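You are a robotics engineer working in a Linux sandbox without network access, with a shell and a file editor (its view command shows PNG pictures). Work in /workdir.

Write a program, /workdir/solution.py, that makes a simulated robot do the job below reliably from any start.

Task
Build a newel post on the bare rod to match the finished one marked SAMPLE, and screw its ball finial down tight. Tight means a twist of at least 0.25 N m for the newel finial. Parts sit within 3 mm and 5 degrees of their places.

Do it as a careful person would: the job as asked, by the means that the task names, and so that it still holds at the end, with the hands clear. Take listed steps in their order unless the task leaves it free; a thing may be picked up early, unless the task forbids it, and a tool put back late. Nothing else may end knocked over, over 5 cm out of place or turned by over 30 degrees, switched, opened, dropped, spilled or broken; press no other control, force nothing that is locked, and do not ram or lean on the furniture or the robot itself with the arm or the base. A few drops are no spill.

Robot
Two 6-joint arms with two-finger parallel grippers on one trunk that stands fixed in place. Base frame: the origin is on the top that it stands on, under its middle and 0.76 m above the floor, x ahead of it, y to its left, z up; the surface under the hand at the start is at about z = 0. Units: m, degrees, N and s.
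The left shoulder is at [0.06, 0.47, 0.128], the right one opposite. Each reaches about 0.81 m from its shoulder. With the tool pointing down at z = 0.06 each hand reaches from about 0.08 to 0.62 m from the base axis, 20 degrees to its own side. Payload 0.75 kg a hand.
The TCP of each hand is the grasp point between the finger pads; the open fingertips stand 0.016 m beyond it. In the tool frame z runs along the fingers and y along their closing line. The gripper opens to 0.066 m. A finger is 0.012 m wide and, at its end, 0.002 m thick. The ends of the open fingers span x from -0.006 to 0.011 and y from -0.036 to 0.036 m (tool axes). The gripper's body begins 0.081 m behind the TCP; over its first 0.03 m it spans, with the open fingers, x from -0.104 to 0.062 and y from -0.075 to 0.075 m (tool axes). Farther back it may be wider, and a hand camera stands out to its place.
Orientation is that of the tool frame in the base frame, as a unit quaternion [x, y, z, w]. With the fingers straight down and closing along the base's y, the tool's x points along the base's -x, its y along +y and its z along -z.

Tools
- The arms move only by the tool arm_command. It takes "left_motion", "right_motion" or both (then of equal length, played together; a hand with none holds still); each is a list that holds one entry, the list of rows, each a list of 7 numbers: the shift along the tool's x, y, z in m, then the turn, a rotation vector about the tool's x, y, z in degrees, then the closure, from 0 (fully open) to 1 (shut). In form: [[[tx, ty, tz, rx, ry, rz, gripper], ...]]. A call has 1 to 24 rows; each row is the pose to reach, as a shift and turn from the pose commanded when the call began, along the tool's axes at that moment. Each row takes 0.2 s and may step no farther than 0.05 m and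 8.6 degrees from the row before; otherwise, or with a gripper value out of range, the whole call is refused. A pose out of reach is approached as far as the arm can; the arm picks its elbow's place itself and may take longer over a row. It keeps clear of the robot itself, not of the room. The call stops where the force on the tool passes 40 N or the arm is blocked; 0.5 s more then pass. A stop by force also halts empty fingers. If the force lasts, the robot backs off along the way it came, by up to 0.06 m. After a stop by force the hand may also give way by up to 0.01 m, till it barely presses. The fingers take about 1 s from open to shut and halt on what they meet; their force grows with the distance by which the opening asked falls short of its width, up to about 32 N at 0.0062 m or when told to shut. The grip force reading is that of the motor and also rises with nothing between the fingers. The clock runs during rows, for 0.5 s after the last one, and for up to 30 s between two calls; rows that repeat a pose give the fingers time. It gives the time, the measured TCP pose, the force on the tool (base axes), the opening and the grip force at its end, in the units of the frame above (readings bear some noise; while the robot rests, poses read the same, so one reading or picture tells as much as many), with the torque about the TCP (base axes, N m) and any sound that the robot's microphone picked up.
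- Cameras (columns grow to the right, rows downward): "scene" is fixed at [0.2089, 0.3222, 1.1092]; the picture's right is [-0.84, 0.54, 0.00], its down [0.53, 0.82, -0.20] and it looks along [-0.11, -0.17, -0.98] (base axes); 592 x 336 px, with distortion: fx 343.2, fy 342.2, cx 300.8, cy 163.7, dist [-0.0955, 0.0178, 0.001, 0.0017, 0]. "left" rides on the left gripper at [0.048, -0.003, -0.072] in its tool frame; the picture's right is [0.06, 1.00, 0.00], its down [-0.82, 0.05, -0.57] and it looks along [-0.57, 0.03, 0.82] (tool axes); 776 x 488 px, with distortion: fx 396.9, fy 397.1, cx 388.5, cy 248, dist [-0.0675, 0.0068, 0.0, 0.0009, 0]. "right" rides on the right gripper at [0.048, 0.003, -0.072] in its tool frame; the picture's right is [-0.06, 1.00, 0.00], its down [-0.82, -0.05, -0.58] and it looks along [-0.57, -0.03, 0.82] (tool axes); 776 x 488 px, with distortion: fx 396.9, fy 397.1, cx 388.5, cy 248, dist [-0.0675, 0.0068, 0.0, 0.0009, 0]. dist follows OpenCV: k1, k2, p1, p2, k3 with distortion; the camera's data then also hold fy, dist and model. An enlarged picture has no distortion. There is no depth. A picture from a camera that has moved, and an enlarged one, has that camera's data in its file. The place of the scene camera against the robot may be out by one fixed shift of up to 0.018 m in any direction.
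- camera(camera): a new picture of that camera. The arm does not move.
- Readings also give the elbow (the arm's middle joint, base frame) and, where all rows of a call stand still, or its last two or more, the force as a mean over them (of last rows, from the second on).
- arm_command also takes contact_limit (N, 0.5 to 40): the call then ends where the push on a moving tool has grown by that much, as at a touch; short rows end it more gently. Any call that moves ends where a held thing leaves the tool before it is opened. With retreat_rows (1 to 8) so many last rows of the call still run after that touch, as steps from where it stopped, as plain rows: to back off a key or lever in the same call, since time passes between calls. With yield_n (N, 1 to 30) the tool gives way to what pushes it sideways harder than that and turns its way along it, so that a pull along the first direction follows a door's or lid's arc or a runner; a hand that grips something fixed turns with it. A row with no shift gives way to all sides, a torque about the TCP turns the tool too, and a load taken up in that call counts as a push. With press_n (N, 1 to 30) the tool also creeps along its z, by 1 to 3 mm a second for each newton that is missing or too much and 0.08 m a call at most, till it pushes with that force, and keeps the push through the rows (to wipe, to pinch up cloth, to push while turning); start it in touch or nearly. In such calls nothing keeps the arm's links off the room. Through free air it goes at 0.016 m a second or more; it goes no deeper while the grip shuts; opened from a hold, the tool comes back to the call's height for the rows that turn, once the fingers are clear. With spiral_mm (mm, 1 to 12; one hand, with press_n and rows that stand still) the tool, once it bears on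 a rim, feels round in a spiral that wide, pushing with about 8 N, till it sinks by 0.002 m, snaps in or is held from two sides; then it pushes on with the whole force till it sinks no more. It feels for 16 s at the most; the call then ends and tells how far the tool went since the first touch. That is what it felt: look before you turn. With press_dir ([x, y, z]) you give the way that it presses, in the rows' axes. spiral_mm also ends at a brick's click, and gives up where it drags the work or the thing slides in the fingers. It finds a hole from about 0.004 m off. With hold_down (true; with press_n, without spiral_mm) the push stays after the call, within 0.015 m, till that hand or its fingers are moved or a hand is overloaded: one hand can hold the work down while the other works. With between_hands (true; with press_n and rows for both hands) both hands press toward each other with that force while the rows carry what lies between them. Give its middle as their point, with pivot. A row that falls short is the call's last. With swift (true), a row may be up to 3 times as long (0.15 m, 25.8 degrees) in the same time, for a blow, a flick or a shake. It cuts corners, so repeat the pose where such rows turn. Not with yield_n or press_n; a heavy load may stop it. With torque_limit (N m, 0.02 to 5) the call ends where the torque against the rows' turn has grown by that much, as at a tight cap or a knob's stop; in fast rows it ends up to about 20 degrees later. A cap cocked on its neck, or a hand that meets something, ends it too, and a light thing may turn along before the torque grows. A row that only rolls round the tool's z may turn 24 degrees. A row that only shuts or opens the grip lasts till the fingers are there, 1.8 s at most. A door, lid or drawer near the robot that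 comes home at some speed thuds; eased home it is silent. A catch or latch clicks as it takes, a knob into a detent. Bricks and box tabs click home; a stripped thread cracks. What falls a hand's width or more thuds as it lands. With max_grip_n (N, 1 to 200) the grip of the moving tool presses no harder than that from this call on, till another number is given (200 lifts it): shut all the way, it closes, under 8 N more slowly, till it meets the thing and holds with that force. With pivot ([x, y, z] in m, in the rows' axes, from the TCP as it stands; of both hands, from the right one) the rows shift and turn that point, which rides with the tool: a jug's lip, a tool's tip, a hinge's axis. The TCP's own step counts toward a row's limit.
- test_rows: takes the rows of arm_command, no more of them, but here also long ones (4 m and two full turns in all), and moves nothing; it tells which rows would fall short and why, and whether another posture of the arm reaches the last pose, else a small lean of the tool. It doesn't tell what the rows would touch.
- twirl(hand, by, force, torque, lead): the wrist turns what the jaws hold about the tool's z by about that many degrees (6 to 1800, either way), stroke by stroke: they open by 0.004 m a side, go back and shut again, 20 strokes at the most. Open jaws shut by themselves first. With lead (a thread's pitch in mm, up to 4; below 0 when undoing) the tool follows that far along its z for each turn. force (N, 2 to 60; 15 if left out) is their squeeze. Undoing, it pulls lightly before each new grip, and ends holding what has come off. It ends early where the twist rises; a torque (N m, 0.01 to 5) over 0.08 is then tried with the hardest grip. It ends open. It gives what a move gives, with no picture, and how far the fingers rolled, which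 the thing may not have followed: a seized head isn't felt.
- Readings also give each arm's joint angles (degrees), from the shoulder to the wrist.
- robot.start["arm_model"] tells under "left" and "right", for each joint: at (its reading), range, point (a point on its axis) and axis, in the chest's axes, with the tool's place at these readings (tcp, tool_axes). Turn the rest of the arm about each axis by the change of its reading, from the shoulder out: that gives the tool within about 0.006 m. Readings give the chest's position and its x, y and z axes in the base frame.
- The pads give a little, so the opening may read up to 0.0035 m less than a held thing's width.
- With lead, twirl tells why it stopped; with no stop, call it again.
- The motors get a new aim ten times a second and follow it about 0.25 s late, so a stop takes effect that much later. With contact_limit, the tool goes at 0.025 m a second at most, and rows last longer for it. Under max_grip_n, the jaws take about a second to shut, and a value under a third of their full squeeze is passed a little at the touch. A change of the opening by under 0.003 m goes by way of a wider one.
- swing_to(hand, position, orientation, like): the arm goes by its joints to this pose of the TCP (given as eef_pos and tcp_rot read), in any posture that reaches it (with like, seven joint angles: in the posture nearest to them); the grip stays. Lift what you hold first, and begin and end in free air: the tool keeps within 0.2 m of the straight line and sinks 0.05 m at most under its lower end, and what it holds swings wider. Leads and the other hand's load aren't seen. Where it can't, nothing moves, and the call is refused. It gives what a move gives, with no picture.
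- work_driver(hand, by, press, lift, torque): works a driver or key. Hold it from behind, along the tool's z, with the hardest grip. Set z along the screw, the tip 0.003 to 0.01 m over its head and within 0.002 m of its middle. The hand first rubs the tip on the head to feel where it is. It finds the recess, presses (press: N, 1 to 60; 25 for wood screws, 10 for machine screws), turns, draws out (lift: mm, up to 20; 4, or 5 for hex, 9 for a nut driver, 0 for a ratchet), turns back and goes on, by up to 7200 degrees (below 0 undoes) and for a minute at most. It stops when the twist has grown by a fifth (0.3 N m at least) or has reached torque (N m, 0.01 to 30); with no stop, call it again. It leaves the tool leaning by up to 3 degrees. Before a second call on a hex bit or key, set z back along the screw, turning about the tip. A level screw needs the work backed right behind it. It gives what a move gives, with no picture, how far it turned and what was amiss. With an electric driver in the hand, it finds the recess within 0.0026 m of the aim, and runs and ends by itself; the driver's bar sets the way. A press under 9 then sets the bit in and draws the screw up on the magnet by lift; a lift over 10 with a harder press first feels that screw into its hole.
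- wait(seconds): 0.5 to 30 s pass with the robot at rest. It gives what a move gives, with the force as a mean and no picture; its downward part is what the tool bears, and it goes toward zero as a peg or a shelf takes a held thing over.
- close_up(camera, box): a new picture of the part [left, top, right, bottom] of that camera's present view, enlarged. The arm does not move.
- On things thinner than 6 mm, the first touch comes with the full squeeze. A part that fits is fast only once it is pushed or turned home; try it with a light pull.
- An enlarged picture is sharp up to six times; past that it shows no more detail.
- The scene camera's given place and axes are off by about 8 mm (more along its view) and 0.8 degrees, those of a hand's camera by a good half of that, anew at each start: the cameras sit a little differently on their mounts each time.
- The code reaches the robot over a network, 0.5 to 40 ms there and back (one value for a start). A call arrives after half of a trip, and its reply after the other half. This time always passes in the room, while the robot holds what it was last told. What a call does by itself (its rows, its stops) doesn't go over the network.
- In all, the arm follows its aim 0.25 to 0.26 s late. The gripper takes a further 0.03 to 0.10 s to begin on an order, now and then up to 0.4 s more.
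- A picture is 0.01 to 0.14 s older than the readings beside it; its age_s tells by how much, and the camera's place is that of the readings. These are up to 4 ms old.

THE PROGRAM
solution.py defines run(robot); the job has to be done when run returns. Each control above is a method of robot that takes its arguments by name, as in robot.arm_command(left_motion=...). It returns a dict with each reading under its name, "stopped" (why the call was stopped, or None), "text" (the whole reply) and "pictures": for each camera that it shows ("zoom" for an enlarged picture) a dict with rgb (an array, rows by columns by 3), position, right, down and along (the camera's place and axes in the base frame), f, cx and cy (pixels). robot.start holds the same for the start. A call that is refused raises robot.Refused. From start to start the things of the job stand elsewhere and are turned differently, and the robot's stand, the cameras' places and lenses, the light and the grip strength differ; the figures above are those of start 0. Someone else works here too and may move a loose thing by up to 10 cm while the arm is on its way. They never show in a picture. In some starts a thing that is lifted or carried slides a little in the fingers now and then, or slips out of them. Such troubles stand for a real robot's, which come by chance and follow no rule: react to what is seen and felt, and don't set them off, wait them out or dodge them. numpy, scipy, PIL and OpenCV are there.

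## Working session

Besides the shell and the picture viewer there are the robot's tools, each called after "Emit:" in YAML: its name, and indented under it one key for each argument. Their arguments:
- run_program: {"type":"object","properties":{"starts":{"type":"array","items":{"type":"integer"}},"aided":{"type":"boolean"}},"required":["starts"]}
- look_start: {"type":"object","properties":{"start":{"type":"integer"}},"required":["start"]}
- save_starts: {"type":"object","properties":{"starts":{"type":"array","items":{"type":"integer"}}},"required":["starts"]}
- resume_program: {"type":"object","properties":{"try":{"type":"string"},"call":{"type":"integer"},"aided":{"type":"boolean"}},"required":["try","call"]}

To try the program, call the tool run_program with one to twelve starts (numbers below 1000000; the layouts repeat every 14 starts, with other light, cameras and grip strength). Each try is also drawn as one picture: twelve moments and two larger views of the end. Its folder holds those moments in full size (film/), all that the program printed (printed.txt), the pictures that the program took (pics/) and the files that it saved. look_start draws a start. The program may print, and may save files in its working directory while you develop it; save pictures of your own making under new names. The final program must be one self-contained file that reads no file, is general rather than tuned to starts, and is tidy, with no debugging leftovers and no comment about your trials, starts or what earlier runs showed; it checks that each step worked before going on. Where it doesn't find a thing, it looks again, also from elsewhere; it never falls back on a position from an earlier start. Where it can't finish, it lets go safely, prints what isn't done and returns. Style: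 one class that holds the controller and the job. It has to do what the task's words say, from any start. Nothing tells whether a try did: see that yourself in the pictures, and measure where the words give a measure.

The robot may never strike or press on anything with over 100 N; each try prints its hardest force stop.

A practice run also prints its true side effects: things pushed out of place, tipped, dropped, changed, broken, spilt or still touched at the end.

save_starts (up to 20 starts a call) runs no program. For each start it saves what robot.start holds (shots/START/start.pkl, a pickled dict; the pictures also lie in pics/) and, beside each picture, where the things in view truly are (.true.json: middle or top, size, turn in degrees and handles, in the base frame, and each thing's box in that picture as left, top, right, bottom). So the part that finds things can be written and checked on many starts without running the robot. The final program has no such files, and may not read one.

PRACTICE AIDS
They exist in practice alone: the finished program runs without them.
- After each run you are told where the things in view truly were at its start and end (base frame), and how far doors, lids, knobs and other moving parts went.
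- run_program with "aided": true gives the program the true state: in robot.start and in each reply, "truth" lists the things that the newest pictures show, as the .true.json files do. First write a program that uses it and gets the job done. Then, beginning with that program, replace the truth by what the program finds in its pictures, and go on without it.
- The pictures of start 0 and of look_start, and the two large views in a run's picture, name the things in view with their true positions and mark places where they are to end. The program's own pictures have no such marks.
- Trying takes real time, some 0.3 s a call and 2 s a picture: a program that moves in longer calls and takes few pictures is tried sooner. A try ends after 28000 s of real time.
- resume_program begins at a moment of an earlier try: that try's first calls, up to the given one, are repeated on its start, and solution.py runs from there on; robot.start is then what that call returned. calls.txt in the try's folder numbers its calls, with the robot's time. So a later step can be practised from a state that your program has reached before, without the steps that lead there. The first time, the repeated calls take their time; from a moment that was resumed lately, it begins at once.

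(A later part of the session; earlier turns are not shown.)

Emit:
run_program:
  starts: [16,17,20,22,23,24]
  aided: true

```text
start 16: the program ran to its end; ended at 32 s after 36 calls; force stops 0; side effects: none; picture: runs/016_start16/film.png
truly, at the start (base frame, m): newel foot plate middle [0.133, -0.022, 0.118], turned -90.0 degrees; newel foot cover middle [0.081, 0.135, 0.026], turned -88.0 degrees; newel tube middle [0.147, 0.296, 0.043], turned -88.0 degrees; newel collar middle [0.017, 0.293, 0.023], turned -88.0 degrees; newel urn middle [0.149, 0.211, 0.045], turned -88.0 degrees; newel bead middle [0.067, 0.229, 0.038], turned -88.0 degrees; newel neck ring middle [0.005, 0.173, 0.023], turned -88.0 degrees; newel finial middle [0.161, 0.127, 0.045], turned -88.0 degrees; gear wheel middle [0.512, -0.521, 0.04], turned -90.0 degrees; cement flake middle [0.394, -0.38, 0.002], turned 29.0 degrees; cement flake middle [0.458, -0.39, 0.002], turned 71.0 degrees; cement flake middle [0.448, -0.354, 0.002], turned 48.0 degrees; cement flake middle [0.482, -0.376, 0.002], turned -57.0 degrees; cement flake middle [0.487, -0.335, 0.002], turned 35.0 degrees; wire end middle [0.461, -0.314, 0.001], turned -47.0 degrees; cement flake middle [0.426, -0.3, 0.002], turned 13.0 degrees
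truly, at the end (base frame, m): newel foot plate middle [0.133, -0.022, 0.118], turned -90.0 degrees; newel foot cover middle [0.081, 0.135, 0.026], turned -88.0 degrees; newel tube middle [0.147, 0.296, 0.043], turned -88.0 degrees; newel collar middle [0.017, 0.293, 0.023], turned -88.0 degrees; newel urn middle [0.149, 0.211, 0.045], turned -88.0 degrees; newel bead middle [0.067, 0.229, 0.038], turned -88.0 degrees; newel neck ring middle [0.005, 0.173, 0.023], turned -88.0 degrees; newel finial middle [0.161, 0.127, 0.045], turned -88.0 degrees; angle iron middle [0.299, -0.159, 0.018], turned 171.0 degrees; scrap plate middle [0.296, -0.242, 0.002], turned -90.0 degrees; stone chip middle [0.31, -0.12, 0.008], turned -59.0 degrees; stone chip middle [0.349, -0.123, 0.005], turned -80.0 degrees; stone chip middle [0.298, -0.084, 0.007], turned -33.0 degrees; stone chip middle [0.384, -0.115, 0.004], turned 4.0 degrees; stone chip middle [0.426, -0.159, 0.004], turned -76.0 degrees; rusty plate middle [0.296, -0.332, 0.002], turned -90.0 degrees

start 17: the program ran to its end; ended at 33 s after 36 calls; force stops 0; side effects: none; picture: runs/016_start17/film.png
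truly, at the start (base frame, m): newel foot plate middle [0.139, -0.037, 0.118], turned -95.0 degrees; newel foot cover middle [0.09, 0.13, 0.026], turned -81.0 degrees; newel tube middle [0.133, 0.299, 0.043], turned -81.0 degrees; newel collar middle [0.005, 0.279, 0.023], turned -81.0 degrees; newel urn middle [0.147, 0.216, 0.045], turned -81.0 degrees; newel bead middle [0.063, 0.222, 0.038], turned -81.0 degrees; newel neck ring middle [0.01, 0.158, 0.023], turned -81.0 degrees; newel finial middle [0.171, 0.133, 0.045], turned -81.0 degrees; gear wheel middle [0.512, -0.521, 0.04], turned -90.0 degrees; cement flake middle [0.394, -0.38, 0.002], turned 29.0 degrees; clamp nut middle [0.34, 0.317, 0.03], turned -6.0 degrees; cement flake middle [0.458, -0.39, 0.002], turned 71.0 degrees; gate clamp middle [0.374, 0.335, 0.026], turned -6.0 degrees; cement flake middle [0.448, -0.354, 0.002], turned 48.0 degrees; cement flake middle [0.482, -0.376, 0.002], turned -57.0 degrees; stone chip middle [0.291, 0.323, 0.006], turned -1.0 degrees
truly, at the end (base frame, m): newel foot plate middle [0.139, -0.037, 0.118], turned -95.0 degrees; newel foot cover middle [0.09, 0.13, 0.026], turned -81.0 degrees; newel tube middle [0.133, 0.299, 0.043], turned -81.0 degrees; newel collar middle [0.005, 0.279, 0.023], turned -81.0 degrees; newel urn middle [0.147, 0.216, 0.045], turned -81.0 degrees; newel bead middle [0.063, 0.222, 0.038], turned -81.0 degrees; newel neck ring middle [0.01, 0.158, 0.023], turned -81.0 degrees; newel finial middle [0.171, 0.133, 0.045], turned -81.0 degrees; angle iron middle [0.299, -0.159, 0.018], turned 171.0 degrees; scrap plate middle [0.296, -0.242, 0.002], turned -90.0 degrees; stone chip middle [0.31, -0.12, 0.008], turned -59.0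 degrees; stone chip middle [0.349, -0.123, 0.005], turned -80.0 degrees; stone chip middle [0.298, -0.084, 0.007], turned -33.0 degrees; stone chip middle [0.384, -0.115, 0.004], turned 4.0 degrees; finished sample post middle [0.124, -0.318, 0.143], turned -75.0 degrees; stone chip middle [0.426, -0.159, 0.004], turned -76.0 degrees

start 20: the program ran to its end; ended at 33 s after 36 calls; force stops 0; side effects: none; picture: runs/016_start20/film.png
truly, at the start (base frame, m): newel foot plate middle [0.148, -0.023, 0.118], turned -98.0 degrees; newel foot cover middle [0.079, 0.126, 0.026], turned -91.0 degrees; newel tube middle [0.151, 0.285, 0.043], turned -91.0 degrees; newel collar middle [0.021, 0.287, 0.023], turned -91.0 degrees; newel urn middle [0.15, 0.2, 0.045], turned -91.0 degrees; newel bead middle [0.069, 0.221, 0.038], turned -91.0 degrees; newel neck ring middle [0.005, 0.167, 0.023], turned -91.0 degrees; newel finial middle [0.159, 0.115, 0.045], turned -91.0 degrees; gear wheel middle [0.512, -0.521, 0.04], turned -90.0 degrees; cement flake middle [0.394, -0.38, 0.002], turned 29.0 degrees; cement flake middle [0.458, -0.39, 0.002], turned 71.0 degrees; cement flake middle [0.448, -0.354, 0.002], turned 48.0 degrees; cement flake middle [0.482, -0.376, 0.002], turned -57.0 degrees; gate clamp middle [0.374, 0.335, 0.026], turned -6.0 degrees; clamp nut middle [0.34, 0.317, 0.03], turned -6.0 degrees; glass clip middle [0.381, 0.454, 0.01], turned -35.0 degrees
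truly, at the end (base frame, m): newel foot plate middle [0.148, -0.023, 0.118], turned -98.0 degrees; newel foot cover middle [0.079, 0.126, 0.026], turned -91.0 degrees; newel tube middle [0.151, 0.285, 0.043], turned -91.0 degrees; newel collar middle [0.021, 0.287, 0.023], turned -91.0 degrees; newel urn middle [0.15, 0.2, 0.045], turned -91.0 degrees; newel bead middle [0.069, 0.221, 0.038], turned -91.0 degrees; newel neck ring middle [0.005, 0.167, 0.023], turned -91.0 degrees; newel finial middle [0.159, 0.115, 0.045], turned -91.0 degrees; angle iron middle [0.299, -0.159, 0.018], turned 171.0 degrees; scrap plate middle [0.296, -0.242, 0.002], turned -90.0 degrees; stone chip middle [0.31, -0.12, 0.008], turned -59.0 degrees; finished sample post middle [0.121, -0.292, 0.143], turned -102.0 degrees; stone chip middle [0.298, -0.084, 0.007], turned -33.0 degrees; stone chip middle [0.384, -0.115, 0.004], turned 4.0 degrees; stone chip middle [0.426, -0.159, 0.004], turned -76.0 degrees; stone chip middle [0.433, -0.227, 0.004], turned -67.0 degrees

start 22: the program ran to its end; ended at 33 s after 36 calls; force stops 0; side effects: none; picture: runs/016_start22/film.png
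truly, at the start (base frame, m): newel foot plate middle [0.133, -0.03, 0.118], turned -94.0 degrees; newel foot cover middle [0.077, 0.119, 0.026], turned -89.0 degrees; newel tube middle [0.144, 0.28, 0.043], turned -89.0 degrees; newel collar middle [0.014, 0.277, 0.023], turned -89.0 degrees; newel urn middle [0.146, 0.195, 0.045], turned -89.0 degrees; newel bead middle [0.063, 0.213, 0.038], turned -89.0 degrees; newel neck ring middle [0.001, 0.157, 0.023], turned -89.0 degrees; newel finial middle [0.157, 0.11, 0.045], turned -89.0 degrees; gear wheel middle [0.512, -0.521, 0.04], turned -90.0 degrees; cement flake middle [0.394, -0.38, 0.002], turned 29.0 degrees; cement flake middle [0.458, -0.39, 0.002], turned 71.0 degrees; cement flake middle [0.448, -0.354, 0.002], turned 48.0 degrees; cement flake middle [0.482, -0.376, 0.002], turned -57.0 degrees; cement flake middle [0.487, -0.335, 0.002], turned 35.0 degrees; wire end middle [0.461, -0.314, 0.001], turned -47.0 degrees; cement flake middle [0.426, -0.3, 0.002], turned 13.0 degrees
truly, at the end (base frame, m): newel foot plate middle [0.133, -0.03, 0.118], turned -94.0 degrees; newel foot cover middle [0.077, 0.119, 0.026], turned -89.0 degrees; newel tube middle [0.144, 0.28, 0.043], turned -89.0 degrees; newel collar middle [0.014, 0.277, 0.023], turned -89.0 degrees; newel urn middle [0.146, 0.195, 0.045], turned -89.0 degrees; newel bead middle [0.063, 0.213, 0.038], turned -89.0 degrees; newel neck ring middle [0.001, 0.157, 0.023], turned -89.0 degrees; newel finial middle [0.157, 0.11, 0.045], turned -89.0 degrees; angle iron middle [0.299, -0.159, 0.018], turned 171.0 degrees; scrap plate middle [0.296, -0.242, 0.002], turned -90.0 degrees; stone chip middle [0.31, -0.12, 0.008], turned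 -59.0 degrees; finished sample post middle [0.139, -0.322, 0.143], turned -92.0 degrees; stone chip middle [0.384, -0.115, 0.004], turned 4.0 degrees; stone chip middle [0.298, -0.084, 0.007], turned -33.0 degrees; stone chip middle [0.433, -0.227, 0.004], turned -67.0 degrees; stone chip middle [0.426, -0.159, 0.004], turned -76.0 degrees

start 23: the program ran to its end; ended at 33 s after 36 calls; force stops 0; side effects: none; picture: runs/016_start23/film.png
truly, at the start (base frame, m): newel foot plate middle [0.158, -0.03, 0.118], turned -100.0 degrees; newel foot cover middle [0.1, 0.122, 0.026], turned -90.0 degrees; newel tube middle [0.169, 0.283, 0.043], turned -90.0 degrees; newel collar middle [0.039, 0.282, 0.023], turned -90.0 degrees; newel urn middle [0.17, 0.198, 0.045], turned -90.0 degrees; newel bead middle [0.088, 0.217, 0.038], turned -90.0 degrees; newel neck ring middle [0.025, 0.162, 0.023], turned -90.0 degrees; newel finial middle [0.18, 0.113, 0.045], turned -90.0 degrees; gear wheel middle [0.512, -0.521, 0.04], turned -90.0 degrees; cement flake middle [0.394, -0.38, 0.002], turned 29.0 degrees; cement flake middle [0.458, -0.39, 0.002], turned 71.0 degrees; cement flake middle [0.448, -0.354, 0.002], turned 48.0 degrees; cement flake middle [0.482, -0.376, 0.002], turned -57.0 degrees; wire end middle [0.461, -0.314, 0.001], turned -47.0 degrees; cement flake middle [0.426, -0.3, 0.002], turned 13.0 degrees; rusty plate middle [0.296, -0.332, 0.002], turned -90.0 degrees
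truly, at the end (base frame, m): newel foot plate middle [0.158, -0.03, 0.118], turned -100.0 degrees; newel foot cover middle [0.1, 0.122, 0.026], turned -90.0 degrees; newel tube middle [0.169, 0.283, 0.043], turned -90.0 degrees; newel collar middle [0.039, 0.282, 0.023], turned -90.0 degrees; newel urn middle [0.17, 0.198, 0.045], turned -90.0 degrees; newel bead middle [0.088, 0.217, 0.038], turned -90.0 degrees; newel neck ring middle [0.025, 0.162, 0.023], turned -90.0 degrees; newel finial middle [0.18, 0.113, 0.045], turned -90.0 degrees; angle iron middle [0.299, -0.159, 0.018], turned 171.0 degrees; scrap plate middle [0.296, -0.242, 0.002], turned -90.0 degrees; stone chip middle [0.31, -0.12, 0.008], turned -59.0 degrees; stone chip middle [0.298, -0.084, 0.007], turned -33.0 degrees; finished sample post middle [0.121, -0.286, 0.143], turned -105.0 degrees; stone chip middle [0.426, -0.159, 0.004], turned -76.0 degrees; stone chip middle [0.433, -0.227, 0.004], turned -67.0 degrees; rusty plate middle [0.296, -0.332, 0.002], turned -90.0 degrees

start 24: the program ran to its end; ended at 33 s after 36 calls; force stops 0; side effects: none; picture: runs/016_start24/film.png
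truly, at the start (base frame, m): newel foot plate middle [0.145, -0.024, 0.118], turned -98.0 degrees; newel foot cover middle [0.093, 0.134, 0.026], turned -86.0 degrees; newel tube middle [0.153, 0.298, 0.043], turned -86.0 degrees; newel collar middle [0.024, 0.29, 0.023], turned -86.0 degrees; newel urn middle [0.159, 0.214, 0.045], turned -86.0 degrees; newel bead middle [0.076, 0.228, 0.038], turned -86.0 degrees; newel neck ring middle [0.016, 0.169, 0.023], turned -86.0 degrees; newel finial middle [0.174, 0.129, 0.045], turned -86.0 degrees; gear wheel middle [0.512, -0.521, 0.04], turned -90.0 degrees; cement flake middle [0.394, -0.38, 0.002], turned 29.0 degrees; cement flake middle [0.458, -0.39, 0.002], turned 71.0 degrees; cement flake middle [0.448, -0.354, 0.002], turned 48.0 degrees; cement flake middle [0.482, -0.376, 0.002], turned -57.0 degrees; wire end middle [0.461, -0.314, 0.001], turned -47.0 degrees; cement flake middle [0.426, -0.3, 0.002], turned 13.0 degrees; rusty plate middle [0.296, -0.332, 0.002], turned -90.0 degrees
truly, at the end (base frame, m): newel foot plate middle [0.145, -0.024, 0.118], turned -98.0 degrees; newel foot cover middle [0.093, 0.134, 0.026], turned -86.0 degrees; newel tube middle [0.153, 0.298, 0.043], turned -86.0 degrees; newel collar middle [0.024, 0.29, 0.023], turned -86.0 degrees; newel urn middle [0.159, 0.214, 0.045], turned -86.0 degrees; newel bead middle [0.076, 0.228, 0.038], turned -86.0 degrees; newel neck ring middle [0.016, 0.169, 0.023], turned -86.0 degrees; newel finial middle [0.174, 0.129, 0.045], turned -86.0 degrees; angle iron middle [0.299, -0.159, 0.018], turned 171.0 degrees; scrap plate middle [0.296, -0.242, 0.002], turned -90.0 degrees; finished sample post middle [0.132, -0.287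, 0.143], turned -95.0 degrees; stone chip middle [0.31, -0.12, 0.008], turned -59.0 degrees; stone chip middle [0.298, -0.084, 0.007], turned -33.0 degrees; stone chip middle [0.384, -0.115, 0.004], turned 4.0 degrees; stone chip middle [0.426, -0.159, 0.004], turned -76.0 degrees; stone chip middle [0.433, -0.227, 0.004], turned -67.0 degrees
```

```bash
cd /workdir && ls && wc -l src/*.py dev/*.py && cat mk.sh
```

```text
__pycache__
dev
m_scene.png
mk.sh
pics
runs
shots
solution.py
src
start0
v.png
v1.png
  188 src/a_head.py
  315 src/b_vision.py
  242 src/c_ctrl.py
  117 src/d_job.py
    3 src/z_tail.py
   41 dev/devbase.py
   16 dev/e1.py
   24 dev/e10.py
   17 dev/e2.py
   24 dev/e3.py
   14 dev/e4.py
   19 dev/e5.py
   74 dev/e6.py
   13 dev/e7.py
   25 dev/e8.py
   42 dev/e9.py
   29 dev/errm.py
   31 dev/fing.py
   36 dev/geo.py
   73 dev/kin.py
   30 dev/lag.py
    8 dev/lag2.py
   16 dev/lag3.py
   20 dev/ld.py
   11 dev/mont.py
   12 dev/t_fing.py
   14 dev/t_hand.py
   18 dev/t_loc.py
   11 dev/t_post.py
   16 dev/t_post2.py
   17 dev/t_side.py
   22 dev/t_vis.py
   84 dev/vis0.py
 1622 total
#!/bin/bash
cd /workdir
if [ -n "$1" ]; then cat src/[a-y]*.py dev/devbase.py $1 > solution.py; else cat src/*.py > solution.py; fi
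python3 -m py_compile solution.py
```

```bash
cd /workdir && cat src/a_head.py src/b_vision.py
```

```text
"""Build a newel post on the bare rod to match the sample, and screw its finial tight.

One hand carries the parts with its fingers leaning, so that its camera looks straight down
and the rod passes the gripper while a part is lowered to its seat. The hand that reaches
over the rod upright then turns the finial down. Lengths are in metres, angles in degrees.
"""
import itertools
from types import SimpleNamespace

import cv2
import numpy as np
from scipy.optimize import least_squares, linear_sum_assignment
from scipy.spatial.transform import Rotation

UP = np.array([0.0, 0.0, 1.0])

# The arm: link lengths, joint ranges, and how far a joint rests from its command.
ELBOW_OFFSET, UPPER_ARM, FOREARM, WRIST_TO_TCP = 0.06, 0.30, 0.30, 0.20
JOINT_LOW = np.array([-175.0, -104.0, 2.0, -175.0, -105.0, -175.0])
JOINT_HIGH = np.array([175.0, 70.0, 178.0, 175.0, 126.0, 175.0])
JOINT_PLAY = np.array([0.13, 0.92, 0.50, 0.13, 0.20, 0.18])
JOINT_SAG = np.array([0.0, -1.13, -0.45, 0.0, 0.0, 0.0])
JOINT_SCATTER = np.array([0.09, 0.14, 0.21, 0.16, 0.18, 0.14])
SAG_PER_METRE = np.array([0.2, 3.0, 2.0, 1.0, 1.0, 1.0])
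FULL_OPENING = 0.066
PAD_X = 0.0025
PINCH = np.array([PAD_X, 0.0, 0.009])

# The robot's own mast and arm bases, as upright cylinders (x, y, radius, top).
ROBOT_POSTS = [(0.0, 0.0, 0.05, 0.04), (0.0, 0.0, 0.035, 0.09), (0.0, 0.0, 0.022, 1.0),
               (0.06, 0.47, 0.105, 0.025), (0.06, 0.47, 0.075, 0.16),
               (0.06, -0.47, 0.105, 0.025), (0.06, -0.47, 0.075, 0.16)]

# Outline of a fingertip in tool axes (y from the inner face), as the hand camera sees it.
FINGER_OUTLINE = np.array([[0.0147, 0.0050, -0.010], [0.0077, 0.0002, 0.016],
                           [-0.0027, 0.0002, 0.016], [-0.0096, 0.0019, -0.006]])

# The foot plate with its rod, and the board that the parts wait on.
PLATE_HALF, PLATE_TOP, BOLT_OFFSET, BOLT_RADIUS = 0.07, 0.008, 0.0542, 0.0054
ROD_RADIUS, ROD_TIP_RADIUS, ROD_TOP = 0.005, 0.004, 0.237
BOARD_TOP = 0.015
BORE_RIM = 0.0075
THREAD_PITCH_MM, TIGHT_TORQUE = 1.5, 0.25


def turned_part(outline, circles, grip, brass=False):
    """A part of revolution: outline and crisp circles as (radius, height), and where to hold it."""
    outline = np.array(outline, float)
    return SimpleNamespace(outline=outline, circles=circles, grip=grip, brass=brass,
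                           radius=outline[:, 0].max(), height=outline[-1, 1])


def arc(radius, half_height, middle, low, high):
    """Outline of a rounded body between two heights."""
    z = np.linspace(low, high, 17)
    return list(zip(radius * np.sqrt(np.maximum(1 - ((z - middle) / half_height) ** 2, 0)), z))


FINIAL = "finial"
PARTS = {
    "foot cover": turned_part(
        [(0.030, 0.0005), (0.030, 0.0115), (0.0262, 0.013), (0.0262, 0.0165), (0.0225, 0.018),
         (0.0225, 0.022)], [(BORE_RIM, 0.022), (0.0222, 0.022), (0.026, 0.017)], 0.009),
    "tube": turned_part(
        [(0.019, 0.0), (0.019, 0.055)], [(BORE_RIM, 0.055), (0.019, 0.055)], 0.035),
    "collar": turned_part(
        [(0.0255, 0.0005), (0.0255, 0.0115), (0.022, 0.013), (0.022, 0.016)],
        [(BORE_RIM, 0.016), (0.0215, 0.016)], 0.009, brass=True),
    "urn": turned_part(
        [(0.0175, 0.0), (0.0175, 0.005), (0.014, 0.011), (0.027, 0.028), (0.0288, 0.034),
         (0.0288, 0.039), (0.0255, 0.046), (0.018, 0.052), (0.018, 0.060)],
        [(BORE_RIM, 0.060), (0.018, 0.060)], 0.037),
    "bead": turned_part(
        arc(0.0263, 0.0268, 0.023, 0.0, 0.046), [(BORE_RIM, 0.046)], 0.023, brass=True),
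    "neck ring": turned_part(
        [(0.022, 0.0005), (0.022, 0.0115), (0.0185, 0.013), (0.0185, 0.016)],
        [(BORE_RIM, 0.016), (0.018, 0.016)], 0.009),
    FINIAL: turned_part(
        [(0.015, 0.0), (0.015, 0.007), (0.010, 0.011)] + arc(0.0232, 0.0232, 0.0358, 0.015, 0.059),
        [], 0.0358),
}


def stacked(names):
    """Parts on top of each other, from the plate up, as one part."""
    feet = PLATE_TOP + np.cumsum([0] + [PARTS[name].height for name in names])
    outlines = [PARTS[name].outline * [1, 0.9999] + [0, foot] for name, foot in zip(names, feet)]
    return turned_part(np.vstack(outlines), [], 0.0)


# ---------------------------------------------------------------- geometry

def turn(axis, degrees):
    return Rotation.from_euler(axis, degrees, degrees=True).as_matrix()


def from_rotvec(degrees):
    return Rotation.from_rotvec(degrees, degrees=True).as_matrix()


def to_rotvec(matrix):
    return Rotation.from_matrix(matrix).as_rotvec(degrees=True)


def unit(vector):
    return vector / (np.linalg.norm(vector, axis=-1, keepdims=True) + 1e-12)


def heading(azimuth):
    return np.array([np.cos(np.radians(azimuth)), np.sin(np.radians(azimuth)), 0.0])


def bearing(vector):
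    return np.degrees(np.arctan2(vector[1], vector[0]))


def leaning_tool(azimuth, lean):
    """Tool axes with level jaws, the fingers leaning toward the azimuth and the camera on top."""
    return turn("z", azimuth) @ turn("y", 180 - lean) @ turn("z", 180)


def tool_angles(tool):
    """The azimuth and the lean of a tool with level jaws."""
    azimuth = bearing(np.cross(UP, tool[:, 1]))
    return azimuth, np.degrees(np.arctan2(tool[:, 2] @ heading(azimuth), -tool[2, 2]))


def forward_kinematics(arm, q):
    axes = turn("z", arm.sense * q[0]) @ turn("y", q[1])
    point = arm.shoulder + axes @ [ELBOW_OFFSET, 0, UPPER_ARM]
    axes = axes @ turn("y", q[2])
    point = point + FOREARM * axes[:, 2]
    axes = axes @ turn("ZYZ", [arm.sense * q[3], q[4], arm.sense * q[5]])
    return point + WRIST_TO_TCP * axes[:, 2], axes


def inverse_kinematics(arm, point, axes, margin=0.0):
    """Joint angles with the wrist bent forward, or None where the pose is out of reach."""
    wrist = point - WRIST_TO_TCP * axes[:, 2] - arm.shoulder
    reach, upper = np.linalg.norm(wrist), np.hypot(ELBOW_OFFSET, UPPER_ARM)
    if reach > upper + FOREARM - 0.001 - 0.002 * margin:
        return None
    crook = np.degrees(np.arctan2(ELBOW_OFFSET, UPPER_ARM))
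    at_shoulder = np.degrees(np.arccos((upper**2 + reach**2 - FOREARM**2) / (2 * upper * reach)))
    at_elbow = np.degrees(np.arccos((upper**2 + FOREARM**2 - reach**2) / (2 * upper * FOREARM)))
    waist = bearing(wrist)
    shoulder = np.degrees(np.arctan2(np.hypot(*wrist[:2]), wrist[2])) - at_shoulder - crook
    elbow = 180 - at_elbow + crook
    rest = (turn("z", waist) @ turn("y", shoulder + elbow)).T @ axes
    q = np.array([arm.sense * waist, shoulder, elbow, arm.sense * bearing(rest[:, 2]),
                  np.degrees(np.arccos(np.clip(rest[2, 2], -1, 1))),
                  arm.sense * bearing([-rest[2, 0], rest[2, 1]])])
    return q if np.all(q > JOINT_LOW + margin) and np.all(q < JOINT_HIGH - margin) else None


def box_points(x, y, z, counts):
    grids = [np.linspace(*span, count) for span, count in zip((x, y, z), counts)]
    return np.stack(np.meshgrid(*grids), -1).reshape(-1, 3)


def finger_points(opening):
    """Points over both fingers, in tool axes."""
    points = [(x, side * (opening / 2 + y), 0.016 - 0.068 * t)
              for t in np.linspace(0, 1, 9) for side in (-1, 1)
              for x in (-0.003 - 0.023 * t, PAD_X, 0.008 + 0.020 * t)
              for y in (0.004 * t, 0.003 + 0.010 * t + 0.014 * t * t)]
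    roots = [box_points((-0.022, 0.022), (side * opening / 2, side * (opening / 2 + 0.028)),
                        (-0.081, -0.05), (3, 3, 3)) for side in (-1, 1)]
    return np.vstack([points] + roots)


HAND_BODY = np.vstack([
    box_points((-0.032, 0.024), (-0.075, 0.075), (-0.111, -0.081), (4, 11, 2)),
    box_points((-0.035, 0.024), (-0.035, 0.035), (-0.23, -0.11), (3, 4, 7)),
    box_points((0.044, 0.062), (-0.012, 0.012), (-0.090, -0.070), (2, 3, 2)),
    [(x, y, z) for y in (-0.023, 0.0, 0.023)
     for x, z in ((-0.103, -0.094), (-0.113, -0.116), (-0.084, -0.103), (-0.064, -0.112))]])


def gap_to_posts(points, posts):
    """Least distance from the points to upright cylinders given as (x, y, radius, top)."""
    posts = np.asarray(posts, float)
    sideways = np.linalg.norm(points[:, None, :2] - posts[:, :2], axis=2) - posts[:, 2]
    above = points[:, 2:] - posts[:, 3]
    outside = np.hypot(np.maximum(sideways, 0), np.maximum(above, 0))
    return (outside + np.minimum(np.maximum(sideways, above), 0)).min()


# ---------------------------------------------------------------- vision

def make_view(picture, position=None, axes=None, rgb=None):
    """A picture with its lens and the camera's pose; `blind` marks what the robot itself hides."""
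    if axes is None:
        position = np.array(picture["position"], float)
        axes = np.stack([picture["right"], picture["down"], picture["along"]], 1)
        axes = Rotation.from_matrix(axes).as_matrix()
    if rgb is None:
        rgb = np.asarray(picture["rgb"], np.float32)
        rgb = rgb * np.float32(140 / max(np.percentile(rgb, 70), 20))
    smooth = cv2.GaussianBlur(rgb, (0, 0), 0.9)
    return SimpleNamespace(
        rgb=rgb, position=position, axes=axes, blind=np.zeros(rgb.shape[:2], np.uint8), fields={},
        focal=np.array([picture["f"], picture.get("fy", picture["f"])]),
        centre=np.array([picture["cx"], picture["cy"]]),
        dist=np.array(picture.get("dist", np.zeros(5)), float),
        gradient=[cv2.Sobel(smooth, -1, *order, ksize=3) / 8 for order in ((1, 0), (0, 1))])


def project(view, points):
    local = (points - view.position) @ view.axes
    flat = np.clip(local[..., :2] / np.maximum(local[..., 2:], 1e-4), -1.6, 1.6)
    x, y = flat[..., 0], flat[..., 1]
    k1, k2, p1, p2 = view.dist[:4]
    r2 = x * x + y * y
    scale = 1 + k1 * r2 + k2 * r2 * r2
    bent = np.stack([x * scale + 2 * p1 * x * y + p2 * (r2 + 2 * x * x),
                     y * scale + p1 * (r2 + 2 * y * y) + 2 * p2 * x * y], -1)
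    return bent * view.focal + view.centre


def sample(image, pixels, outside=0):
    """The image's values at an array of pixel positions."""
    flat = pixels.reshape(-1, 2).astype(np.float32)
    padded = np.vstack([flat, np.zeros((-len(flat) % 1024, 2), np.float32)]).reshape(-1, 1024, 2)
    values = cv2.remap(image, padded, None, cv2.INTER_LINEAR, borderValue=[outside] * 4)
    return values.reshape(-1, *image.shape[2:])[:len(flat)].reshape(*pixels.shape[:-1], *image.shape[2:])


def is_visible(view, pixels):
    return sample(view.blind, pixels, outside=1) == 0


def brassiness(rgb):
    """1 for the deep yellow of brass, 0 for steel and wood."""
    red, green, blue = np.moveaxis(rgb, -1, 0)
    return np.clip(((np.minimum(red, 1.3 * green) - blue) / (red + green + blue + 30) - 0.21) / 0.06, 0, 1)


def edge_field(rgb, blur):
    """The picture's edges as vectors of length up to 1, whatever their contrast.

    A vector points at twice the angle of the edge's normal, so that it doesn't matter which
    side of the edge is the brighter.
    """
    smooth = cv2.GaussianBlur(rgb, (0, 0), blur)
    slope = (cv2.Sobel(smooth, -1, 1, 0, ksize=3) + 1j * cv2.Sobel(smooth, -1, 0, 1, ksize=3)) / 8
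    doubled = (slope * slope).sum(2)
    nearby = cv2.dilate(np.abs(doubled), np.ones((2 * int(blur + 0.8) + 1,) * 2))
    field = doubled / (nearby + 30 / blur**2)
    return np.dstack([field.real, field.imag]).astype(np.float32)


def rectify(view, points, blur):
    """Resample the view on a grid of points: its colours, its edge field and what is seen."""
    pixels = project(view, points)
    rgb = sample(view.rgb, pixels)
    seen = cv2.erode(is_visible(view, pixels).astype(np.uint8), np.ones((2 * int(blur + 1.5) + 1,) * 2))
    return rgb, edge_field(rgb, blur) * seen[..., None], seen


def level_grid(centre, half, step, height):
    ticks = np.arange(-half, half + step / 2, step)
    x, y = np.meshgrid(centre[0] + ticks, centre[1] + ticks)
    return np.dstack([x, y, np.full_like(x, height)])


def circle_edges(centre, radius, count):
    """Points and tangents of a level circle."""
    angle = (np.arange(count) + 0.5) * 2 * np.pi / count
    out = np.stack([np.cos(angle), np.sin(angle), 0 * angle], 1)
    return np.hstack([np.asarray(centre) + radius * out, np.cross(UP, out)])


def line_edges(start, end, count):
    start, end = np.asarray(start, float), np.asarray(end, float)
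    points = start + (np.arange(count)[:, None] + 0.5) / count * (end - start)
    return np.hstack([points, np.tile(unit(end - start), (count, 1))])


def plate_edges():
    corners = np.array([[1, 1], [-1, 1], [-1, -1], [1, -1], [1, 1]])
    sides = [line_edges([*a, PLATE_TOP], [*b, PLATE_TOP], 20)
             for a, b in zip(PLATE_HALF * corners, PLATE_HALF * corners[1:])]
    bolts = [circle_edges([*c, PLATE_TOP], BOLT_RADIUS, 16) for c in BOLT_OFFSET * corners[:4]]
    return np.vstack(sides + bolts)


def rod_edges(camera, bare_from):
    """The flanks and the tip of the rod, as seen from a camera placed in the plate's axes."""
    distance = np.hypot(*camera[:2])
    spread = np.degrees(np.arccos(min(ROD_RADIUS / distance, 1)))
    feet = [ROD_RADIUS * heading(bearing(camera) + side * spread) for side in (-1, 1)]
    count = int(6 + 120 * (ROD_TOP - bare_from))
    flanks = [line_edges(foot + (bare_from + 0.003) * UP, foot + (ROD_TOP - 0.001) * UP, count)
              for foot in feet]
    return np.vstack(flanks + [circle_edges(ROD_TOP * UP, ROD_TIP_RADIUS, 24)])


def part_edges(part, camera, spacing=0.003):
    """The silhouette and the crisp circles that a camera sees of a part, all in the part's axes."""
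    outline = np.vstack([[0, part.outline[0, 1]], part.outline, [0, part.height]])
    runs = np.diff(outline, axis=0)
    normals = unit(runs[:, ::-1] * [1, -1])
    distance, toward = np.hypot(*camera[:2]), bearing(camera)
    edges = [circle_edges(height * UP, radius, max(24, int(6.3 * radius / spacing))) for radius, height in part.circles]
    for (radius, height), run, (out, up), before, ahead in zip(outline[1:], runs[1:], normals[1:], normals, runs):
        if (ahead[0] * run[1] - ahead[1] * run[0] > 0
                and all(np.hypot(radius - r, height - z) > 0.001 for r, z in part.circles)):
            corner = circle_edges(height * UP, radius, int(6.3 * radius / spacing))
            sight = np.stack([corner[:, :2] @ camera[:2] / radius - radius, 0 * corner[:, 0] + camera[2] - height], 1)
            edges.append(corner[(sight @ before) * (sight @ [out, up]) < 0])
        grazing = (radius * out - (camera[2] - height) * up) / (distance * out + 1e-9)
        if abs(grazing) < 1:
            for side in (-1, 1):
                flank = heading(toward + side * np.degrees(np.arccos(grazing)))
                edges.append(line_edges(radius * flank + height * UP, (radius + run[0]) * flank + (height + run[1]) * UP,
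                                        round(np.hypot(*run) / spacing)))
    edges = np.vstack(edges)
    rays = edges[:, None, :3] + np.geomspace(0.001, 0.05, 12)[:, None] * unit(camera - edges[:, None, :3])
    solid = np.interp(rays[..., 2], part.outline[:, 1], part.outline[:, 0], left=0, right=0) - 0.0003
    return edges[np.all(np.linalg.norm(rays[..., :2], axis=2) > solid, axis=1)]


def finger_edges(opening):
    outlines = [FINGER_OUTLINE * [1, side, 1] + [0, side * opening / 2, 0] for side in (-1, 1)]
    return np.vstack([line_edges(a, b, 14) for outline in outlines for a, b in zip(outline, outline[1:])])


def placed(edges, position, axes):
    return np.hstack([edges[:, :3] @ axes.T + position, edges[:, 3:] @ axes.T])


def edge_pixels(view, edges):
    """Where the edges lie in the picture, and their normals there."""
    pixels = project(view, edges[:, :3])
    along = unit(project(view, edges[:, :3] + 1e-4 * edges[:, 3:]) - pixels)
    return pixels, along[:, ::-1] * [1, -1]


def match_edges(view, pixels, normals, reach):
    """The offset along each normal to the best edge within reach, and whether there is one."""
    offsets = np.arange(-reach, reach + 0.01, 0.25)
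    probes = pixels[:, None] + offsets[:, None] * normals[:, None]
    dx, dy = (sample(gradient, probes) for gradient in view.gradient)
    nx, ny = normals[:, None, :1], normals[:, None, 1:]
    across = np.linalg.norm(dx * nx + dy * ny, axis=2)
    aligned = across > 1.5 * np.linalg.norm(dy * nx - dx * ny, axis=2)
    peak = np.zeros_like(aligned)
    peak[:, 1:-1] = (across[:, 1:-1] >= across[:, :-2]) & (across[:, 1:-1] > across[:, 2:])
    worth = peak * aligned * (across > 3) * np.sqrt(np.minimum(across, 30)) * np.exp(-(offsets / reach) ** 2)
    return offsets[worth.argmax(1)], worth.max(1) > 0


def fit_pose(view, model, position, axes, position_doubt, angle_doubt, reaches=(6, 4, 3, 2, 2), pivot=None):
    """Move a model until its edges lie on the picture's. The doubts say how far it may go.

    The model is a function of the camera's place in the model's axes. The result's `support`
    is the share of the visible edges that the picture confirms.
    """
    pivot = np.zeros(3) if pivot is None else pivot
    doubt = np.r_[np.broadcast_to(position_doubt, 3), np.broadcast_to(angle_doubt, 3)]

    def pose(x):
        moved = from_rotvec(x[3:] * doubt[3:]) @ axes
        return position + x[:3] * doubt[:3] + (axes - moved) @ pivot, moved

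    def misfit(x):
        origin, moved = pose(x)
        error = ((project(view, points @ moved.T + origin) - targets) * normals).sum(1)
        soft = np.sign(error) * np.sqrt(np.log1p((error / scale) ** 2)) * scale
        return np.r_[soft / 1.2, x]

    x = np.zeros(6)
    for reach in reaches:
        origin, moved = pose(x)
        edges = model((view.position - origin) @ moved)
        pixels, normals = edge_pixels(view, placed(edges, origin, moved))
        visible = is_visible(view, pixels)
        offsets, found = match_edges(view, pixels, normals, reach)
        found &= visible
        points, normals, scale = edges[found, :3], normals[found], reach / 3
        targets = pixels[found] + offsets[found, None] * normals
        x = least_squares(misfit, x, diff_step=None, max_nfev=12).x
    origin, moved = pose(x)
    confirmed = found & (np.abs(offsets) < 1.3)
    return SimpleNamespace(position=origin, axes=moved, confirmed=confirmed, visible=visible,
                           support=confirmed.sum() / max(visible.sum(), 0.4 * len(visible)))


def edge_agreement(view, edges, points, blur=1.5):
    """How well the picture bears out each edge, from -1 to 1, if it is moved to these points."""
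    if blur not in view.fields:
        view.fields[blur] = edge_field(view.rgb, blur) * (view.blind == 0)[..., None]
    _, normals = edge_pixels(view, edges)
    wanted = (normals[:, 0] + 1j * normals[:, 1]) ** 2
    found = sample(view.fields[blur], project(view, points))
    return found[..., 0] * wanted.real + found[..., 1] * wanted.imag


def best_shift(view, edges, shifts, blur=1.5):
    """Of these shifts of the edges, the one that suits the picture best, with its score."""
    scores = edge_agreement(view, edges, edges[:, :3] + shifts[:, None], blur).mean(1)
    return shifts[scores.argmax()], scores.max()


def fit_part(view, part, position, search, depth):
    """Fit a standing part to a view, within `search` sideways and `depth` up or down."""
    def model(camera):
        return part_edges(part, camera)

    ray = (position + part.grip * UP - view.position) / (position[2] + part.grip - view.position[2])
    pixel = (view.position[2] - position[2]) / view.focal[0]
    for half, step, rise, blur in ((search, 3 * pixel, 0.004, 3.0), (4 * pixel, pixel, 0.001, 1.5)):
        count = 2 * int(half / step) + 1
        shifts = box_points((-half, half), (-half, half), (-depth, depth), (count, count, 2 * int(depth / rise) + 1))
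        shifts[:, :2] += shifts[:, 2:] * ray[:2]
        edges = placed(part_edges(part, view.position - position, 0.005), position, np.eye(3))
        position = position + best_shift(view, edges, shifts, blur)[0]
        depth = min(depth, 0.004)
    return fit_pose(view, model, position, np.eye(3), (0.003, 0.003, 0.002), 0.01, reaches=(3, 2, 2))


def fit_post(view, position, axes, bare_from):
    """Fit the plate with its rod to a view. `rod_support` tells how well the rod's end is borne out."""
    def model(camera):
        return np.vstack([plate_edges(), rod_edges(camera, bare_from)])

    fit = fit_pose(view, lambda camera: plate_edges(), position, axes, 0.03, 4, (8, 6, 4, 3))
    rod = rod_edges((view.position - fit.position) @ fit.axes, bare_from)
    beyond = np.vstack([line_edges(flank[:3] * [1, 1, 0] + (ROD_TOP + 0.005) * UP,
                                   flank[:3] * [1, 1, 0] + (ROD_TOP + 0.02) * UP, 5) for flank in rod[[0, -25]]])
    weights = np.r_[np.full(len(rod) - 24, 1 / (len(rod) - 24)), np.full(24, 1 / 24), np.full(10, -0.04)]
    edges = np.vstack([rod, beyond])
    shifts = box_points((-0.016, 0.016), (-0.016, 0.016), (0, 0), (65, 65, 1))
    standing = placed(edges, fit.position, fit.axes)
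    points = standing[:, :3] + shifts[:, None] * edges[:, 2:3] / ROD_TOP
    shift = shifts[(edge_agreement(view, standing, points) @ weights).argmax()]
    axes = from_rotvec(np.degrees(np.cross(UP, shift) / ROD_TOP)) @ fit.axes
    fit = fit_pose(view, model, fit.position, axes, 0.01, 2, (4, 3, 2, 2))
    fit.rod_support = min(fit.confirmed[len(plate_edges()):-24].mean(), 1.3 * fit.confirmed[-24:].mean())
    return fit


def search_plate(view, centre, half):
    """The most plate-like place within `half` of the centre: (score, position, yaw)."""
    step, size = 0.002, 56
    grid = level_grid(centre, half + size * step, step, PLATE_TOP)
    _, field, _ = rectify(view, grid, 1.2)
    best = (0.0, np.array([*centre[:2], 0.0]), 0.0)
    for yaw, scale in itertools.product(range(0, 90, 3), (0.96, 1.0, 1.04)):
        edges = placed(plate_edges(), np.zeros(3), turn("z", yaw))
        cells = np.round(edges[:, :2] * scale / step).astype(int) + size
        wanted = -(edges[:, 3] + 1j * edges[:, 4]) ** 2
        template = np.zeros((2 * size + 1, 2 * size + 1, 2), np.float32)
        np.add.at(template, (cells[:, 1], cells[:, 0]), np.stack([wanted.real, wanted.imag], 1))
        scores = cv2.matchTemplate(field, template, cv2.TM_CCORR) / len(edges)
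        row, column = np.unravel_index(scores.argmax(), scores.shape)
        if scores[row, column] > best[0]:
            best = (scores[row, column], grid[row + size, column + size] * [1, 1, 0], yaw)
    return best


def part_scores(view, names, centre, half, floor, step=0.0015):
    """For each part, a map of how well it would explain the view, standing at each grid point.

    Also gives the grid and, for each part, the share of its edges that the view can show.
    """
    grid = level_grid(centre, half, step, floor)
    fine, level = step / 1.5, floor + 0.025
    photo_grid = level_grid(centre, half + 0.07, fine, level)
    rgb, field, seen = rectify(view, photo_grid, 1.0)
    layers = np.dstack([field, seen, brassiness(cv2.GaussianBlur(rgb, (0, 0), 1.5)) * seen]).astype(np.float32)
    camera, drop = view.position[:2], view.position[2] - floor
    away = (grid[..., :2] - camera).astype(np.float32)

    def layers_at(out, radius, height):
        spot = (away + np.multiply.outer(radius, out)) * np.asarray((view.position[2] - level) / (drop - height))[..., None]
        cells = (spot + camera - photo_grid[0, 0, :2]) / fine
        return cv2.remap(layers, cells.astype(np.float32), None, cv2.INTER_LINEAR)

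    scores, shares = {}, {}
    for name in names:
        part = PARTS[name]
        radius, height = part.outline.T
        circles = part.circles[:2]
        total, colour = 0, 0
        for out in circle_edges(np.zeros(3), 1.0, 28)[:, :2]:
            reach = np.linspace(-1, 1, 401)
            table = np.argmax((reach[:, None] + radius) / (drop - height), axis=1)
            widest = table[np.clip((away @ out + 1) * 200 + 0.5, 0, 400).astype(int)]
            found = layers_at(out, radius[widest], height[widest]) * (2 if len(circles) > 1 else 1.5)
            found = found + sum(layers_at(out, *circle) for circle in circles)
            wanted = (out[0] + 1j * out[1]) ** 2
            total = total + np.dstack([found[..., 0] * wanted.real + found[..., 1] * wanted.imag, found[..., 2]])
            colour = colour + layers_at(out, 0.85 * radius[widest], height[widest])[..., 2:]
        total = total / (28 * (len(circles) + (2 if len(circles) > 1 else 1.5)))
        brass = colour[..., 1] / np.maximum(colour[..., 0], 1)
        mismatch = np.clip(1 - brass / 0.4 if part.brass else (brass - 0.2) / 0.4, 0, 1)
        scores[name] = total[..., 0] - 0.4 * mismatch * total[..., 1]
        shares[name] = total[..., 1]
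    return grid, scores, shares
```

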